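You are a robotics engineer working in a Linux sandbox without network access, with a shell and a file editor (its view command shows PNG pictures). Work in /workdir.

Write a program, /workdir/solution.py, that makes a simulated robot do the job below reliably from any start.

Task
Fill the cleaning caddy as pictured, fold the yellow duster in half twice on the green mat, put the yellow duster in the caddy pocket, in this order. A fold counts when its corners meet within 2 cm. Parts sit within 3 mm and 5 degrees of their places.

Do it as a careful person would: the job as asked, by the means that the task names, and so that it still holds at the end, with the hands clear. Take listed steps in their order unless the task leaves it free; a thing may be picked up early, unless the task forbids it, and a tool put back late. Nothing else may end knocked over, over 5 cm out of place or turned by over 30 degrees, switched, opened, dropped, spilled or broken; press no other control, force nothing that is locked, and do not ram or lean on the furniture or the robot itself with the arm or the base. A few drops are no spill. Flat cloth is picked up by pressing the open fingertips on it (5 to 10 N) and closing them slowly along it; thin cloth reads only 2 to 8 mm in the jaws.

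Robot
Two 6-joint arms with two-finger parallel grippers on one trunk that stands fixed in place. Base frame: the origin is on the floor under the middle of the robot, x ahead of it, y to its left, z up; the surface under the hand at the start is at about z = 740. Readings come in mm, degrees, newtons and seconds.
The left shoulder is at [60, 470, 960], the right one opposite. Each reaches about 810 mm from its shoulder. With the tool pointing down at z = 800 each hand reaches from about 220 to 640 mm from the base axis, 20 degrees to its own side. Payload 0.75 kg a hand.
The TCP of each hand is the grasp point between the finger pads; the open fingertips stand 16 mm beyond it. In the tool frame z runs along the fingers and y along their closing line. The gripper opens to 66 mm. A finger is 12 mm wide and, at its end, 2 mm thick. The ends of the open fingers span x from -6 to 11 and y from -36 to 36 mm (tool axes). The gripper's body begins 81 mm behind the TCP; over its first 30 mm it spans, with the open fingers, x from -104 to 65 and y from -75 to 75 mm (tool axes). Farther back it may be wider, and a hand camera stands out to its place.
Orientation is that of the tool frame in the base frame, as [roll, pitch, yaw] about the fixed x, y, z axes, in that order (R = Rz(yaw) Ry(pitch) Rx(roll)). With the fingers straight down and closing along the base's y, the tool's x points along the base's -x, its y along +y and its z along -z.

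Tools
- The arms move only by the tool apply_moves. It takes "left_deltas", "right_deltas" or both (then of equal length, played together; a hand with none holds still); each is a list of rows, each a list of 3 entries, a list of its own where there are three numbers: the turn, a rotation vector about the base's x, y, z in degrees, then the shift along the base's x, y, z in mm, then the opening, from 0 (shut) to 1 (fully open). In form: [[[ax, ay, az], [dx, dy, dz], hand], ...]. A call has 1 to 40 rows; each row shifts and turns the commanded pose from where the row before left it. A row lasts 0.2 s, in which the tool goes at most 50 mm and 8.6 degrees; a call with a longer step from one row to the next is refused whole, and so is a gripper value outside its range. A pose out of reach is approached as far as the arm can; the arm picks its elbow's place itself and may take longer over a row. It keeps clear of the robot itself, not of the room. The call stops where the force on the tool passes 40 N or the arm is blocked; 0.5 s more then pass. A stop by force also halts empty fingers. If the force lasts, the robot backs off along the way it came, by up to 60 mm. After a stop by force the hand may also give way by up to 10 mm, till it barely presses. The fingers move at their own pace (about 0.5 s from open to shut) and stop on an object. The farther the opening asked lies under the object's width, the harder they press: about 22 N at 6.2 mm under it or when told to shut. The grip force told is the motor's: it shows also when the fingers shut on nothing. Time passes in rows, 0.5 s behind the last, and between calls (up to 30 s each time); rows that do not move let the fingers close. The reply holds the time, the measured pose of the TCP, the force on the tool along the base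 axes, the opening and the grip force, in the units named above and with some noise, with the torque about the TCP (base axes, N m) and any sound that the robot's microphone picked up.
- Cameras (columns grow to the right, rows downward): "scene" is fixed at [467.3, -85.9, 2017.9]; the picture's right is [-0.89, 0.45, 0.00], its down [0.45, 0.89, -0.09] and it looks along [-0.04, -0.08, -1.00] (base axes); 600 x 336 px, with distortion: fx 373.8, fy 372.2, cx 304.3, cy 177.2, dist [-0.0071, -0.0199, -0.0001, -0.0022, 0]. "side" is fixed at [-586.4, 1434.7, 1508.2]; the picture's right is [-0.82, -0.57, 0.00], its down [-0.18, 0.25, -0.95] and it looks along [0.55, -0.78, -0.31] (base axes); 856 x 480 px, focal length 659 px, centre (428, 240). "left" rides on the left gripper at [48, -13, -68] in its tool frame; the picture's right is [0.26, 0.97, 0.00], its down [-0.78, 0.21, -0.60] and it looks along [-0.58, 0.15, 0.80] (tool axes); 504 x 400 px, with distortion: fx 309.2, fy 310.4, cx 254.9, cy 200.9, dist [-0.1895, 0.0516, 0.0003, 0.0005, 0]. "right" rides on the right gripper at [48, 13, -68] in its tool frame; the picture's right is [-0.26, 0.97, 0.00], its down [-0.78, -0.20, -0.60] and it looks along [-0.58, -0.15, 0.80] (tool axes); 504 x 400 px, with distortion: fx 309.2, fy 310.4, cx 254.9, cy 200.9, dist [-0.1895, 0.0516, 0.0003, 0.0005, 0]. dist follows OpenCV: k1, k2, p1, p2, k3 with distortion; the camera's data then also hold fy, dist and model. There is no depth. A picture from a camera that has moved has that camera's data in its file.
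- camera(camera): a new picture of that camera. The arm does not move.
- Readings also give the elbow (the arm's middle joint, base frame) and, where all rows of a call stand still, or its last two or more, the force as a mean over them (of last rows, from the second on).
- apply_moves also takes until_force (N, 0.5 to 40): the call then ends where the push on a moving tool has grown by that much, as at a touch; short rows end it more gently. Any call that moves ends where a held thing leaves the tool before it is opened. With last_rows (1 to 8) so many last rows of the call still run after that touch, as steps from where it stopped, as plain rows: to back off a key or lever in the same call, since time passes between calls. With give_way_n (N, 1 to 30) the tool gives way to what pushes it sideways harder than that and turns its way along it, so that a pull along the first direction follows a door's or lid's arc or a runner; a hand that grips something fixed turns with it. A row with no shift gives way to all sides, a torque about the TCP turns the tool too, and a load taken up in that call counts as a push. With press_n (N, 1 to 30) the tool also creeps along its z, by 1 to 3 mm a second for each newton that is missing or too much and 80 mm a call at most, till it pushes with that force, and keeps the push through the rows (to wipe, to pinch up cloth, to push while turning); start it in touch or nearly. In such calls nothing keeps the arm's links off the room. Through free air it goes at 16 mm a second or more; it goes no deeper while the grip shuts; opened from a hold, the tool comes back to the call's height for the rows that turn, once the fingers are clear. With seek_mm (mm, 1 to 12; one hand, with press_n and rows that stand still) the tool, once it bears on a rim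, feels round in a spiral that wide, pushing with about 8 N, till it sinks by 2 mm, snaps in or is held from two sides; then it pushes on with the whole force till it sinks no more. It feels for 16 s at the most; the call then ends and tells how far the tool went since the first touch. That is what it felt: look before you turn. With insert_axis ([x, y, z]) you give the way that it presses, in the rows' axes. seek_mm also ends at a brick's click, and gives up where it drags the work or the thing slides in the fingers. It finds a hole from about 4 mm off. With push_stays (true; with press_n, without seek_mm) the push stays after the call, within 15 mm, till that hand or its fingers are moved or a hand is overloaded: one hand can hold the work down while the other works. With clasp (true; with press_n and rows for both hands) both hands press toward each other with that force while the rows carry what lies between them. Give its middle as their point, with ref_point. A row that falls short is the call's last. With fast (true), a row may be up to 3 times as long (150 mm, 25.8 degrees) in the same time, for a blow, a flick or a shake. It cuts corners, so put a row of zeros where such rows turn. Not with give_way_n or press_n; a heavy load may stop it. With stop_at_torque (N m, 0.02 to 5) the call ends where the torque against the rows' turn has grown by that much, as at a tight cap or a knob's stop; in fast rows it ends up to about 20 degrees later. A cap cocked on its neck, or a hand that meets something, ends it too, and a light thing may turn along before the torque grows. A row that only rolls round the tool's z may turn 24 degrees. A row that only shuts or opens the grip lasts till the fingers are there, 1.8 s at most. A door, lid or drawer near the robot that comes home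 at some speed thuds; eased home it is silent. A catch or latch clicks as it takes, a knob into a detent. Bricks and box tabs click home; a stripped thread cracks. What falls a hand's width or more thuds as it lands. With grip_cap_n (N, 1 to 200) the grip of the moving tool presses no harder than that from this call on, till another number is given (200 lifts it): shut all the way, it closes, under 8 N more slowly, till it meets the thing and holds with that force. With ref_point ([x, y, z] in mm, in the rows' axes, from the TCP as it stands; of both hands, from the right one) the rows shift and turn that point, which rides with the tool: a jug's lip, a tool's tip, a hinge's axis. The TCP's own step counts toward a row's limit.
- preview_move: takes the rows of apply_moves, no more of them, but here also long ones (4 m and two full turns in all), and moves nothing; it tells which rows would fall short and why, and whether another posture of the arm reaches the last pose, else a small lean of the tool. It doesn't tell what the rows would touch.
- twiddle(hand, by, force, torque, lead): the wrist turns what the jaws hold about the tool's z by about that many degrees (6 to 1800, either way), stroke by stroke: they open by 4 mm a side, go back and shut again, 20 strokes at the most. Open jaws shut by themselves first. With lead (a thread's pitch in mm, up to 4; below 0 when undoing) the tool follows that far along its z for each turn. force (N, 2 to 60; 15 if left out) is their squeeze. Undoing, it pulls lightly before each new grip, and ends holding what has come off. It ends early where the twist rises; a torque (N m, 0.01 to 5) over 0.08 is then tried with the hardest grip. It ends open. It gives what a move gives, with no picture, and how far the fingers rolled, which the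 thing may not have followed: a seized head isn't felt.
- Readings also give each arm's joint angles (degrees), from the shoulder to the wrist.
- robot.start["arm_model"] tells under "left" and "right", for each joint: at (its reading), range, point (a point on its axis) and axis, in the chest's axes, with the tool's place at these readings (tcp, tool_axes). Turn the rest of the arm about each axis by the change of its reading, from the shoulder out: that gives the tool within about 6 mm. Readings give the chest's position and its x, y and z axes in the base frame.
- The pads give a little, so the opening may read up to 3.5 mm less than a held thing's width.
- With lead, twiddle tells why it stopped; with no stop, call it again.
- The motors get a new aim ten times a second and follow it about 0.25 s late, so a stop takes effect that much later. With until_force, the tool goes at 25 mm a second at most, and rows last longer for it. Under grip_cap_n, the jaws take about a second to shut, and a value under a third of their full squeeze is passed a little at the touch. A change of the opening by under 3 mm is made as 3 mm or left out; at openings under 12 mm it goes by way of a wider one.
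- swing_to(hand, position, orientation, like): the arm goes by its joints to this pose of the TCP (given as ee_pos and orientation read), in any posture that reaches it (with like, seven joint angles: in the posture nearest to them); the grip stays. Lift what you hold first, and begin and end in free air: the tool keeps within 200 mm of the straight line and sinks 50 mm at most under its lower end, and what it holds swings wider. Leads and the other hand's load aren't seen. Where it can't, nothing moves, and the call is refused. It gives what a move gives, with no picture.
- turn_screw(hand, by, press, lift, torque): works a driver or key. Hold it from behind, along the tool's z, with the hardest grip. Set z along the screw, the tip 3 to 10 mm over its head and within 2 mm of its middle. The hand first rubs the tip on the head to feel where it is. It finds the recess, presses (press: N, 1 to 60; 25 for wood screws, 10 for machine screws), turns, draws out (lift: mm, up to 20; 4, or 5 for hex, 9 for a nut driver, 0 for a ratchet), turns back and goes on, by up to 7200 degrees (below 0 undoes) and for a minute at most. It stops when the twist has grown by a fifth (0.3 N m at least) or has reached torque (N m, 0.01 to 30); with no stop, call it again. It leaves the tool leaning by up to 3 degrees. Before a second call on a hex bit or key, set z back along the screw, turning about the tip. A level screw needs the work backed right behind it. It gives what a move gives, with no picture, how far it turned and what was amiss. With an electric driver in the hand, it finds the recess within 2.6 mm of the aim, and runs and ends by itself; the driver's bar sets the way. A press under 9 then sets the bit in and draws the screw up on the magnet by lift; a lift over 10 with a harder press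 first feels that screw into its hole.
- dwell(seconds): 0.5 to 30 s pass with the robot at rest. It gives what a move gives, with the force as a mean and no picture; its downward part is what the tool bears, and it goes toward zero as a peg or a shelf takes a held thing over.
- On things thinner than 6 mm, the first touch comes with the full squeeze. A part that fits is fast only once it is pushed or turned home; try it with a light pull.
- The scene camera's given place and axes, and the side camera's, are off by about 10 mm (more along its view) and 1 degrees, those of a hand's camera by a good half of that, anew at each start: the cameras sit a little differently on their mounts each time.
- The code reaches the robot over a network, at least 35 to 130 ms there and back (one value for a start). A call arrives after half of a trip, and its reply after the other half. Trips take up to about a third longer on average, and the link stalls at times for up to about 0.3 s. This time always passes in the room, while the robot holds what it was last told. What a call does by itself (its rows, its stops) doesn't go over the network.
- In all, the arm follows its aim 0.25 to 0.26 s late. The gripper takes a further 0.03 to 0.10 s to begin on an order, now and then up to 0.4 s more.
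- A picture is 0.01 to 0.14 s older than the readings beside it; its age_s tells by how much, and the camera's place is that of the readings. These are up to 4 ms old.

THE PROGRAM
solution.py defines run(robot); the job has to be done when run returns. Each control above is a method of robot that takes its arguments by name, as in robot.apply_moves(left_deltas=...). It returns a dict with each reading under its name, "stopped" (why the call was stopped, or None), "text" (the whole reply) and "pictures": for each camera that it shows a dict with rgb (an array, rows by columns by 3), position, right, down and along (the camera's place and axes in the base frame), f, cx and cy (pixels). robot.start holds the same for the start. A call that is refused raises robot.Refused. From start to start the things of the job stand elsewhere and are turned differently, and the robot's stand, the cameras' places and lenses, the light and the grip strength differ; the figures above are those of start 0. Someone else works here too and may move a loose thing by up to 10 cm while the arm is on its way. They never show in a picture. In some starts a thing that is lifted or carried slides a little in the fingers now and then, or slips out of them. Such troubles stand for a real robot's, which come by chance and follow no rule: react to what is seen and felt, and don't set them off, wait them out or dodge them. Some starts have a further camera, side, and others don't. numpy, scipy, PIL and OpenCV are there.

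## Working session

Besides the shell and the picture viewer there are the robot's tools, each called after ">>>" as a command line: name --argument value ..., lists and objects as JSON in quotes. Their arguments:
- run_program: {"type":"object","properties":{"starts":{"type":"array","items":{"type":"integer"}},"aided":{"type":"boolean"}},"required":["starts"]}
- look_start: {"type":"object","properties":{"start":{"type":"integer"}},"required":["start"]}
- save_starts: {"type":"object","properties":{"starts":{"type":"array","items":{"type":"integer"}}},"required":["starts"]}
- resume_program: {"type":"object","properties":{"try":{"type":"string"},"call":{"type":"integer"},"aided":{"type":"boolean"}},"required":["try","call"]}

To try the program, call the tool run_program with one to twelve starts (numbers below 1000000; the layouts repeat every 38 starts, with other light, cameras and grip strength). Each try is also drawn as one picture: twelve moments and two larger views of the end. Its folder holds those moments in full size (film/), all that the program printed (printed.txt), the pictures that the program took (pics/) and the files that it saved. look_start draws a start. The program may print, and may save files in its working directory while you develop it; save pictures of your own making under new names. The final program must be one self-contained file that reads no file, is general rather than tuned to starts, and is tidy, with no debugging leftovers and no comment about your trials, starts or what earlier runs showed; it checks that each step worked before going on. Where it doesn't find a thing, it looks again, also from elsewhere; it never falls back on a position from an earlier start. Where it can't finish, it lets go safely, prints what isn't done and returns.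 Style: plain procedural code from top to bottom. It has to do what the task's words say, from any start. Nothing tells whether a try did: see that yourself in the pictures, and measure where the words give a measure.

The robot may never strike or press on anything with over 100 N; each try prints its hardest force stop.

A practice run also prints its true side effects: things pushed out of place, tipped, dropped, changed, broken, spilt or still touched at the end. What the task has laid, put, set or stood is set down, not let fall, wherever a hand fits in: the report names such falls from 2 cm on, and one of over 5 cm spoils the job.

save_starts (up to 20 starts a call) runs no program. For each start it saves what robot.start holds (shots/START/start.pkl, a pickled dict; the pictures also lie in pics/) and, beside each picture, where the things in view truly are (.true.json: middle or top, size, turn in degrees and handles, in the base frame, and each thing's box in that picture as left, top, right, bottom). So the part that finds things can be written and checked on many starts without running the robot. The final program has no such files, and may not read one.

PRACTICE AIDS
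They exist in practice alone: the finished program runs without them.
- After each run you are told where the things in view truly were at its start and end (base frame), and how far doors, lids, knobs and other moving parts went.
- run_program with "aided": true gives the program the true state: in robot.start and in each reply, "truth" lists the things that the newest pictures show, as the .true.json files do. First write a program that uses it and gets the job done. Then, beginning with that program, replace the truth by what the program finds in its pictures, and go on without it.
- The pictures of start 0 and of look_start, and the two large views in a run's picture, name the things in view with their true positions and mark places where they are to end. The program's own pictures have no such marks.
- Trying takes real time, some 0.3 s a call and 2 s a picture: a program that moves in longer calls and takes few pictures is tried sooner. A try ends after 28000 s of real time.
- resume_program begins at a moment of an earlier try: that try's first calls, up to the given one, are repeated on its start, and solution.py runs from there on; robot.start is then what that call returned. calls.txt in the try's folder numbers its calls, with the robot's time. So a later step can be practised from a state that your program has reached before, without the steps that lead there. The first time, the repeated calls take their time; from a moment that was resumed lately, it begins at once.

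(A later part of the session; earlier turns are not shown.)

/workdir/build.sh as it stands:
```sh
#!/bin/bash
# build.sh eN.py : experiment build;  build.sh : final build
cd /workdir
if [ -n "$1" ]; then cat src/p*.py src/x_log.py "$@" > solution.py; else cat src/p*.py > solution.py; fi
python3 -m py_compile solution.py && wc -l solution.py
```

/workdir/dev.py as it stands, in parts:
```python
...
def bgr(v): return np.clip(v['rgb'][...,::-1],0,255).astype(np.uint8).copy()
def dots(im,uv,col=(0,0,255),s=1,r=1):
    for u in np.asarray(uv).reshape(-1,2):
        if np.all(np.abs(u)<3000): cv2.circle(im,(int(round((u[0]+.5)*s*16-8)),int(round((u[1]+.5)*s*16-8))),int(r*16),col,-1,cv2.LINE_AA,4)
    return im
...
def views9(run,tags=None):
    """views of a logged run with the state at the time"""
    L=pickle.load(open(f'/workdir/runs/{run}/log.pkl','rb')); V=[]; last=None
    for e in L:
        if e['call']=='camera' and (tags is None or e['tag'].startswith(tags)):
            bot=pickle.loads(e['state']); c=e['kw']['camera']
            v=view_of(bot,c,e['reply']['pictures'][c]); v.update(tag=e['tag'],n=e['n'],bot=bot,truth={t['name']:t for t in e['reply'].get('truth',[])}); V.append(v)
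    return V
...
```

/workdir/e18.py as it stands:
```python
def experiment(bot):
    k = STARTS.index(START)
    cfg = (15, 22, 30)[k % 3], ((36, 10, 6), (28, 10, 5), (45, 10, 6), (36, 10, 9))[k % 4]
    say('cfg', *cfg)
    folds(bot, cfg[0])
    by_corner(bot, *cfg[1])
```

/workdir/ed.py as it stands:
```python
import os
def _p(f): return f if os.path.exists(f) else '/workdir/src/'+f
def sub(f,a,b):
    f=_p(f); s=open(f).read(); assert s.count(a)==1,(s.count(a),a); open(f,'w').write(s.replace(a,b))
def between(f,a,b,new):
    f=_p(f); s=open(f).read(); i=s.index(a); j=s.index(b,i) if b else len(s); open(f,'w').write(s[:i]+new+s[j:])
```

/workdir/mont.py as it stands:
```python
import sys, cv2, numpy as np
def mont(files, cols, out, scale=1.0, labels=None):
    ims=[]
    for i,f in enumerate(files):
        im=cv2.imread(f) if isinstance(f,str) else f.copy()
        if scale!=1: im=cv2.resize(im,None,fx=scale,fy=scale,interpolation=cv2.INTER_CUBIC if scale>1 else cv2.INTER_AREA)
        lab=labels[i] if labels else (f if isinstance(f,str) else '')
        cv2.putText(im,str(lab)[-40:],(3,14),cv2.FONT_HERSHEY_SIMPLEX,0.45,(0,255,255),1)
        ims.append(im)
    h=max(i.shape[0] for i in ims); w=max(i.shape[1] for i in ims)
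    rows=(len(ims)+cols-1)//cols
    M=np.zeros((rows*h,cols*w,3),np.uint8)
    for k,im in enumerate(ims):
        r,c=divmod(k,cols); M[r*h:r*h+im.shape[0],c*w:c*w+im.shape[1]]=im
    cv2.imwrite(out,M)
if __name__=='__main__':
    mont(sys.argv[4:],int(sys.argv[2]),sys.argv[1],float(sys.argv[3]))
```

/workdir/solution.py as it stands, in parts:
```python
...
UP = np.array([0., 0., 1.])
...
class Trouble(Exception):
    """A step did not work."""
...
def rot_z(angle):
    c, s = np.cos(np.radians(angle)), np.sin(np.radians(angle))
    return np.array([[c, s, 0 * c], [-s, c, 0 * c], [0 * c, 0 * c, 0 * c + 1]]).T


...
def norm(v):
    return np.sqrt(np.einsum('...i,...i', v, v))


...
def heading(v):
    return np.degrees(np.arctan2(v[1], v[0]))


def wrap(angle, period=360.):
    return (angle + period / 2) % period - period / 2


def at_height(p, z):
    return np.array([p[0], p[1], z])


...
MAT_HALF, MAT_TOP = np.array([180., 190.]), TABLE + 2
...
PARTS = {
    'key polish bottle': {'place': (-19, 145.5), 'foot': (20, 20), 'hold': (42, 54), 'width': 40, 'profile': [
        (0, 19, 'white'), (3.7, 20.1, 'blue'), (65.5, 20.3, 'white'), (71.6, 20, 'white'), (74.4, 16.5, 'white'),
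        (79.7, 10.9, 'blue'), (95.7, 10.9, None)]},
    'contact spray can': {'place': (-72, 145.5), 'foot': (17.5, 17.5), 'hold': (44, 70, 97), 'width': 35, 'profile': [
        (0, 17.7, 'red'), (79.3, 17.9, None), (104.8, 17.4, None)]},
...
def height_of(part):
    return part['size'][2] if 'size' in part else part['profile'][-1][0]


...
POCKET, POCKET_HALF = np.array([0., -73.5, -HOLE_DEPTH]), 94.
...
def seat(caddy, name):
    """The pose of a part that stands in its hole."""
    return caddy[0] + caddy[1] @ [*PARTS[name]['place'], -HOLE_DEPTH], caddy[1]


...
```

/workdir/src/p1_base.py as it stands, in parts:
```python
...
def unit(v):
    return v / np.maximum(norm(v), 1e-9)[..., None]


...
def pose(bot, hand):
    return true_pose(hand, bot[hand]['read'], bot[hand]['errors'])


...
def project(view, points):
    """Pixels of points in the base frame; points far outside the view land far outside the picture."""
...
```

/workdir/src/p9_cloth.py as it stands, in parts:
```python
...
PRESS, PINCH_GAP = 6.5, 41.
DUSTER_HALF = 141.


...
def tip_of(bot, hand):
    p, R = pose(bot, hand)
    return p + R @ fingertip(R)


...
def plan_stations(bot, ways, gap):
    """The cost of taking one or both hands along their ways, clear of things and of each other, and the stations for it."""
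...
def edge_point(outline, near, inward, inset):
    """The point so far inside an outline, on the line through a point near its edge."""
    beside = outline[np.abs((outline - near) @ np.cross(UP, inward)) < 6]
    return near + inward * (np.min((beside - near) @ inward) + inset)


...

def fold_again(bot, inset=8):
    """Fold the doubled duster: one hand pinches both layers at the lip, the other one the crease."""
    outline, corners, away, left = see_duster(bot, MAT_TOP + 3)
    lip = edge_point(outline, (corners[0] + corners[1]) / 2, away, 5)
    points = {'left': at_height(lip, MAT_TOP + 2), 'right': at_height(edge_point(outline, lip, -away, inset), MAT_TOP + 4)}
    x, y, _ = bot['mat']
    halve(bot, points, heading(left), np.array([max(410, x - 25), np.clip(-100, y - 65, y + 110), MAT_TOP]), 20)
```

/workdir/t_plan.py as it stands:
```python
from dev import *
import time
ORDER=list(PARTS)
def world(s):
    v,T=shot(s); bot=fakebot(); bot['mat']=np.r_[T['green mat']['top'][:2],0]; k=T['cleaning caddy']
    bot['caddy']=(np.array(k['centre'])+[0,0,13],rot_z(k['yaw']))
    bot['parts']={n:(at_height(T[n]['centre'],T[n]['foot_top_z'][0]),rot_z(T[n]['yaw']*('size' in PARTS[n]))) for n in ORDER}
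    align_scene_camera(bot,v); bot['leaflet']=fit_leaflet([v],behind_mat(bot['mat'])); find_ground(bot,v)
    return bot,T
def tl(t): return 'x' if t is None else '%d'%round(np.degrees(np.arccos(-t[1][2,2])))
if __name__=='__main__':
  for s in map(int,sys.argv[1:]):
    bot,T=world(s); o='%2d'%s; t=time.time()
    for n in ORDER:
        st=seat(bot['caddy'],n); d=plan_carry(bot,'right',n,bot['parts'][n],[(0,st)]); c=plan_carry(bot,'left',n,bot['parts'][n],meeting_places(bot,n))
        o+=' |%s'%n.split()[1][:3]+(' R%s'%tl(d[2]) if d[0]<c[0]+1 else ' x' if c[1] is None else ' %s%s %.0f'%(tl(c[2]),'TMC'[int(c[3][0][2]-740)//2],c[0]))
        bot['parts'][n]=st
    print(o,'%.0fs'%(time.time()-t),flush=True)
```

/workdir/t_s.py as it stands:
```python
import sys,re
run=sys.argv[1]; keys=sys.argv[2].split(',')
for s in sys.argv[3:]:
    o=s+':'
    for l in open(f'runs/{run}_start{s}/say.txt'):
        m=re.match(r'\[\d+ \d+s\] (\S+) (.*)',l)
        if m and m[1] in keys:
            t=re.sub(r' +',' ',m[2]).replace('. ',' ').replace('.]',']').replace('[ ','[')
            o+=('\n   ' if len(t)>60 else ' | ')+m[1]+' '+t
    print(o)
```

```bash
cd /workdir && python3 t_s.py 033 cfg,gaps,R2,apex,C3,H3,R3,in 25 63 101 139 6 44 82 120 24 62 100 138; grep -c "pinch stopped" runs/033_*/say.txt | tr '\n' ' ' | sed 's/runs.033_start//g; s/.say.txt//g'
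```

```text
25: | cfg 15 (36, 10, 6) | gaps 2.4 2.2 | gaps 4.6 1.9 | R2 [3 0 -8 -2] [4 0 -10 -9] max 18 top 764 | apex [[4, 2, 0, -3], [-8, -3, 10, 5]] | gaps 4.8 | C3 [-4 0 -3 -3] [3 0 16 15] max 20 top 766 | H3 [0 0 -2 0] [4 0 17 16] max 21 top 986 | R3 [-6 0 -3 -10] [-2 0 14 13] max 18 top 770 | in [97 -1 4]
63: | cfg 22 (28, 10, 5) | gaps 2.5 2.3 | gaps 4.8 2.8 | R2 [11 0 -4 1] [3 0 -4 -3] max 16 top 775 | apex [[-2, 4, 3, 1], [-11, -1, 4, 0]] | gaps 3.0 | C3 [18 0 1 -1] [-7 0 5 0] max 33 top 775 | H3 [93 0 2 3] [-46 0 5 0] max 261 top 997 | R3 [-38 0 6 -22] [-63 0 9 5] max 84 top 783 | in [86 -19 2]
101: | cfg 30 (45, 10, 6) | gaps 4.0 2.3 | gaps 5.9 2.0 | R2 [4 0 -7 -1] [1 0 -4 -7] max 12 top 766 | apex [[0, 3, 5, -1], [-8, -4, 3, 2]] | gaps 4.6 | C3 [0 0 0 -1] [-4 0 8 4] max 12 top 765 | H3 [0 0 0 0] [-5 0 7 4] max 12 top 975 | R3 [-10 0 -1 -12] [-6 0 6 5] max 15 top 764 | in [92 -1 3]
139: | cfg 15 (36, 10, 9) | gaps 3.1 3.1 | gaps 3.1 2.0 | R2 [10 0 -4 1] [11 0 -2 2] max 19 top 766 | apex [[2, 1, 2, 2], [-11, 4, 8, 2]] | gaps 2.0 | C3 [12 0 -2 -2] [-12 0 7 1] max 26 top 765 | H3 [76 0 0 86] [-147 0 6 -56] max 268 top 985 | R3 [-106 0 -1 -99] [-137 0 2 -44] max 175 top 784 | in [43 -48 9]
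6: | cfg 22 (36, 10, 6) | gaps 4.3 2.9 | gaps 3.2 3.2 | R2 [8 0 -4 2] [18 0 -1 5] max 23 top 766 | apex [[4, -5, -3, -2], [-9, 9, 12, 4]] | gaps 4.1 | C3 [0 0 2 1] [-17 0 1 -2] max 26 top 770 | H3 [3 0 3 3] [-20 0 -2 -4] max 28 top 989 | R3 [-4 0 0 -5] [-17 0 -1 -3] max 23 top 764 | in [96 -1 9]
44: | cfg 30 (28, 10, 5) | gaps 4.0 3.7 | gaps 3.4 1.9 | R2 [7 0 -4 1] [2 0 -3 -9] max 12 top 764 | apex [[-1, 2, 3, -6], [-9, -3, 2, 2]] | gaps 5.3 | C3 [20 0 1 1] [-5 0 5 6] max 29 top 764 | H3 [95 0 1 2] [-29 0 3 5] max 262 top 992 | R3 [-29 0 2 -15] [-31 0 3 5] max 46 top 789 | in [93 -13 4]
82: | cfg 15 (45, 10, 6) | gaps 3.3 2.3 | gaps 3.0 2.0 | R2 [8 0 -4 1] [16 0 -4 3] max 24 top 772 | apex [[8, 1, 0, 2], [-8, 8, 14, 6]] | gaps 4.6 | C3 [0 0 0 -1] [-17 0 1 -3] max 21 top 773 | H3 [0 0 -2 0] [-17 0 1 -4] max 21 top 983 | R3 [-2 0 -2 -7] [-10 0 6 3] max 21 top 776 | in [90 -3 7]
120: | cfg 22 (36, 10, 9) | gaps 2.3 2.1 | gaps 2.9 1.9 | R2 [8 0 -3 0] [17 0 3 6] max 20 top 767 | apex [[4, -3, 1, 1], [-10, 8, 8, 3]] | gaps 4.4 | C3 [13 0 0 0] [-17 0 0 -4] max 27 top 766 | H3 [96 0 1 1] [-54 0 0 -5] max 259 top 981 | R3 [-42 0 1 -4] [-88 0 0 4] max 99 top 783 | in [71 -10 3]
24: | cfg 30 (36, 10, 6) | gaps 2.4 2.2 | gaps 3.4 1.8 | R2 [8 0 -3 4] [8 0 0 -1] max 14 top 766 | apex [[2, 2, 4, -2], [-9, 2, 5, 0]] | gaps 4.4 | C3 [0 0 1 0] [-9 0 4 1] max 25 top 773 | H3 [4 0 4 4] [-10 0 2 -1] max 24 top 993 | R3 [-8 0 0 -10] [-10 0 1 0] max 15 top 767 | in [96 -2 6]
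62: | cfg 15 (28, 10, 5) | gaps 1.8 2.2 | gaps 6.0 1.9 | R2 [9 0 -6 3] [11 0 -8 -1] max 25 top 763 | apex [[5, 3, 1, 0], [-12, 3, 13, 2]] | gaps 4.6 | C3 [18 0 -2 -2] [-8 0 12 4] max 31 top 764 | H3 [99 0 0 0] [-50 0 13 6] max 250 top 986 | R3 [-83 0 -8 -10] [-80 0 12 4] max 120 top 801 | in [78 -23 8]
100: | cfg 22 (45, 10, 6) | gaps 2.7 2.4 | gaps 6.1 4.2 | R2 [7 0 -4 0] [12 0 -1 -3] max 17 top 771 | apex [[4, 0, 3, -2], [-11, 3, 7, 5]] | gaps 3.7 | C3 [0 0 -1 -2] [-13 0 4 -1] max 17 top 772 | H3 [1 0 1 0] [-13 0 4 0] max 17 top 982 | R3 [0 0 1 -4] [-9 0 5 4] max 15 top 773 | in [96 2 2]
138: | cfg 30 (36, 10, 9) | gaps 3.4 4.9 | gaps 3.0 1.9 | R2 [7 0 -6 -1] [8 0 1 -3] max 15 top 763 | apex [[0, -1, 4, -2], [-13, -2, 2, 1]] | gaps 2.7 | C3 [14 0 -2 -2] [-8 0 6 4] max 25 top 762 | H3 [98 0 1 110] [-12 0 5 -19] max 259 top 981 | R3 [-79 0 -4 -69] [-14 0 2 -21] max 80 top 802 | in [55 -15 4]
100:0 101:0 120:0 138:0 139:0 24:0 25:0 44:0 6:0 62:1 63:1 82:0 
```

```bash
cd /workdir && python3 - <<'E'
from ed import *
sub('p9_cloth.py','def fold_again(bot, inset=8):','def fold_again(bot):')
sub('p9_cloth.py','edge_point(outline, lip, -away, inset)','edge_point(outline, lip, -away, 30)')
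sub('p9_cloth.py',"-away, 30), MAT_TOP + 4)}","-away, 30), MAT_TOP + 4)}")
sub('p9_cloth.py','''one hand pinches both layers at the lip, the other one the crease."""''','''one hand pinches both layers at the lip, the other one the top layer near the crease."""''')
sub('p9_cloth.py','DUSTER_HALF = 141.','DUSTER_HALF = 141.\nCORNER_BITE, HANGING = 46., 154.  # how far from its open corner the folded duster is held, and how far it then hangs down')
open('src/p9_cloth.py','a').write('''

def over_parts(bot, point):
    """A point, raised till the folded duster that hangs from it is clear of the parts."""
    tops = np.array([p + R[:, 2] * height_of(PARTS[name]) for name, (p, R) in bot['parts'].items()])
    return at_height(point, max(point[2], np.max(tops[:, 2] + HANGING + 25 - norm((tops - point)[:, :2]))))


def plan_pocketing(bot, apex, outward):
    """Stations for pinching the folded duster's open corner, carrying it hanging and laying it along a diagonal of the pocket."""
    gap, pocket = CORNER_BITE + 10, bot['caddy'][0] + bot['caddy'][1] @ POCKET
    held, across, best = at_height(apex - outward * CORNER_BITE, MAT_TOP + 3), heading(outward), (np.inf, None)
    lifted = held - outward * 90 + (HANGING + 20) * UP
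    lifting = [(held + outward * gap / 2, across, np.degrees(6 / gap), 0), (held - outward * 25 + 70 * UP, across, 0, 30), (lifted, across, 0, 30)]
    for askew in (0, -12, 12):
        for diagonal, side in product((45, 135, 225, 315), (1, -1)):
            towards = heading(bot['caddy'][1][:, 0]) + diagonal + askew
            swing, along = wrap(towards + 90 * (1 - side) - across), rot_z(towards)[:, 0]
            laying = [(pocket + along * ahead + up * UP, across + swing, side * lean, 35) for ahead, up, lean in
                      ((-102, 209, 0), (-100, 174, 0), (-93, 142, 10), (-40, 120, 15), (23, 65, 20), (54, 16, 25), (66, 9, 25))]
            carrying = [(over_parts(bot, lifted + (laying[0][0] - lifted) * share), across + swing * share, 0, 35) for share in (.2, .4, .6, .8)]
            cost, plan = plan_stations(bot, {'right': lifting + carrying + laying}, gap)
            best = min(best, (cost + abs(swing) / 90 + (side < 0), plan), key=lambda option: option[0])
        if best[1]:
            return best[1]
    raise Trouble('the pocket is out of reach')
''')
E
cat > t_pk.py <<'E'
from t_plan import world
import time,sys
exec(open('solution.py').read())
for s in map(int,sys.argv[1:]):
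    bot,T=world(s); t=time.time(); bot['parts']={n:seat(bot['caddy'],n) for n in PARTS}
    x,y,_=bot['mat']; crease=np.array([max(410,x-25),np.clip(-100,y-65,y+110),MAT_TOP]); c=crease-rot_z(20)[:,0]*62; o=rot_z(155)[:,0]
    pk=bot['caddy'][0]+bot['caddy'][1]@POCKET
    print(s,pk[:2].round(),round(heading(bot['caddy'][1][:,0])),end=' ')
    try:
        P=plan_pocketing(bot,c+o*97,o)['right']; print('head %.0f'%P[-1,3],'go %.0f'%heading(P[-1,:3]-P[-3,:3]),P[:,4].astype(int),P[0,5:],'z %.0f'%P[:,2].max(),end=' ')
    except Trouble as e: print('FAIL',end=' ')
    print('%.0fs'%(time.time()-t))
E
./build.sh x_cloth.py e18.py; (python3 t_pk.py $(seq 0 18) > v/o1.txt & python3 t_pk.py $(seq 19 37) > v/o2.txt; wait); cat v/o1.txt v/o2.txt | sed 's/  */ /g; s/\. / /g'
```

```text
2096 solution.py
0 [ 423 -526.] -92 head 133 go 133 [ 6 0 0 0 0 0 0 0 0 10 15 20 25 25] [-3 0.] z 955 2s
1 [ 527 -426.] 91 head 136 go 136 [ 6 0 0 0 0 0 0 0 0 10 15 20 25 25] [0 0.] z 955 1s
2 [ 549 -404.] 97 head 142 go 142 [ 6 0 0 0 0 0 0 10 5 10 15 20 25 25] [0 0.] z 955 2s
3 [ 543 -438.] 103 head 148 go 148 [ 6 0 0 0 0 0 0 10 5 10 15 20 25 25] [0 0.] z 955 1s
4 [ 434 -359.] -80 head 145 go 145 [ 6 0 0 0 0 0 0 0 0 10 15 20 25 25] [0 0.] z 955 2s
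5 [ 628 -416.] 106 head 151 go 151 [ 6 0 0 0 0 5 20 35 30 25 15 20 25 25] [0 0.] z 955 2s
6 [ 392 -360.] -80 head 145 go 145 [ 6 0 0 0 0 0 0 0 0 10 15 20 25 25] [0 0.] z 955 2s
7 [ 400 -365.] -84 head 141 go 141 [ 6 0 0 0 0 0 0 0 0 10 15 20 25 25] [0 0.] z 955 2s
8 [ 398 -350.] -93 head 132 go 132 [ 6 0 0 0 0 0 0 0 0 10 15 20 25 25] [0 0.] z 955 2s
9 [ 620 -429.] 100 head 145 go 145 [ 6 0 0 0 0 0 15 35 30 25 15 20 25 25] [0 0.] z 955 1s
10 [ 370 -303.] -96 head 129 go 129 [ 6 0 0 0 0 0 0 0 0 10 15 20 25 25] [0 0.] z 955 2s
11 [ 434 -500.] -3 head 132 go 132 [ 6 0 0 0 0 0 0 0 0 10 15 20 10 10] [6 0.] z 982 2s
12 [ 400 -379.] -102 head 123 go 123 [ 6 0 0 0 0 0 0 0 0 10 15 20 25 25] [0 0.] z 955 2s
13 [ 566 -371.] 98 head 143 go 143 [ 6 0 0 0 0 0 5 15 15 10 15 20 25 25] [0 0.] z 955 2s
14 [ 380 -395.] -90 head 135 go 135 [ 6 0 0 0 0 0 0 0 0 10 15 20 25 25] [0 0.] z 955 2s
15 [ 405 -477.] -85 head 140 go 140 [ 6 0 0 0 0 0 0 0 0 10 15 20 25 25] [0 0.] z 955 2s
16 [ 716 -496.] 93 head 240 go -120 [ 6 0 25 15 15 15 20 35 35 30 15 10 10 5] [-24 0.] z 955 2s
17 [ 447 -500.] 7 head 142 go 142 [ 6 0 0 0 0 0 0 0 0 10 15 20 15 15] [0 0.] z 1009 1s
18 [ 485 -330.] -173 head 142 go 142 [ 6 0 0 0 0 0 0 0 0 10 15 20 25 25] [0 0.] z 956 1s
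19 [ 455 -538.] -82 head 143 go 143 [ 6 0 0 0 0 0 0 0 0 10 15 20 10 10] [0 0.] z 955 2s
20 [ 439 -442.] -85 head 140 go 140 [ 6 0 0 0 0 0 0 0 0 10 15 20 25 25] [0 0.] z 955 2s
21 [ 413 -422.] -94 head 131 go 131 [ 6 0 0 0 0 0 0 0 0 10 15 20 25 25] [0 0.] z 955 2s
22 [ 424 -373.] -76 head 149 go 149 [ 6 0 0 0 0 0 0 0 0 10 15 20 25 25] [0 0.] z 955 1s
23 [ 371 -401.] -88 head 137 go 137 [ 6 0 0 0 0 0 0 0 0 10 15 20 25 25] [-3 0.] z 955 2s
24 [ 460 -515.] -92 head 133 go 133 [ 6 0 0 0 0 0 0 0 0 10 15 20 25 25] [0 0.] z 955 2s
25 [ 384 -356.] -86 head 139 go 139 [ 6 0 0 0 0 0 0 0 0 10 15 20 25 25] [0 0.] z 955 2s
26 [ 429 -506.] -14 head 121 go -59 [ 6 0 0 0 0 0 0 0 0 -10 -15 -20 -25 -25] [0 0.] z 1001 1s
27 [ 658 -474.] 83 head 128 go 128 [ 6 0 0 0 0 0 15 35 35 30 15 20 25 25] [6 0.] z 955 1s
28 [ 493 -439.] 2 head 137 go -43 [ 6 0 0 0 0 0 0 0 0 -10 -15 -20 -25 -25] [0 0.] z 1007 1s
29 [ 452 -426.] -87 head 138 go 138 [ 6 0 0 0 0 0 0 0 0 10 15 20 25 25] [0 0.] z 955 2s
30 [ 398 -440.] -88 head 137 go 137 [ 6 0 0 0 0 0 0 0 0 10 15 20 25 25] [0 0.] z 955 1s
31 [ 584 -450.] 96 head 141 go 141 [ 6 0 0 0 0 0 5 20 20 10 15 20 25 25] [0 0.] z 955 1s
32 [ 400 -440.] -69 head 156 go 156 [ 6 0 0 0 0 0 0 0 0 10 15 20 10 5] [0 0.] z 955 2s
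33 [ 587 -540.] 80 head 125 go 125 [ 6 0 0 0 0 0 5 25 20 15 15 20 25 25] [0 0.] z 955 2s
34 [ 405 -529.] -75 head 150 go 150 [ 6 0 0 0 0 0 0 0 0 10 15 15 5 5] [0 0.] z 955 2s
35 [ 417 -367.] -81 head 144 go 144 [ 6 0 0 0 0 0 0 0 0 10 15 20 25 25] [0 0.] z 955 1s
36 [ 552 -362.] 97 head 142 go 142 [ 6 0 0 0 0 0 0 15 10 10 15 20 25 25] [0 0.] z 955 2s
37 [ 594 -511.] 78 head 123 go 123 [ 6 0 0 0 0 0 5 25 20 15 15 20 25 25] [0 0.] z 955 1s
```

```bash
cd /workdir && cat > t_ck.py <<'E'
from dev import *
ims=[];lab=[]
for d in sys.argv[1:]:
    V=[v for v in views9(d,'yellow duster 3') if v['camera']=='right']
    v=V[1]; bot=v['bot']; tip=tip_of(bot,'right'); R=pose(bot,'right')[1]
    o=unit(at_height(R[:,1],0)); o*=np.sign(o@rot_z(155)[:,0]); s=np.cross(UP,o)
    P=np.array([at_height(tip,743)+o*a+s*b for a in (15,25,35,45) for b in (-10,0,10)])
    im=dots(bgr(v),project(v,P),(0,0,255),1,2); ims.append(im); lab.append(d[4:])
    im=bgr(V[-1]); ims.append(im); lab.append('end')
mont(ims,4,'v/a.png',.7,lab)
E
python3 t_ck.py 033_start{101,100,82,24,63,44,120,138}
```

```text
(no output)
```

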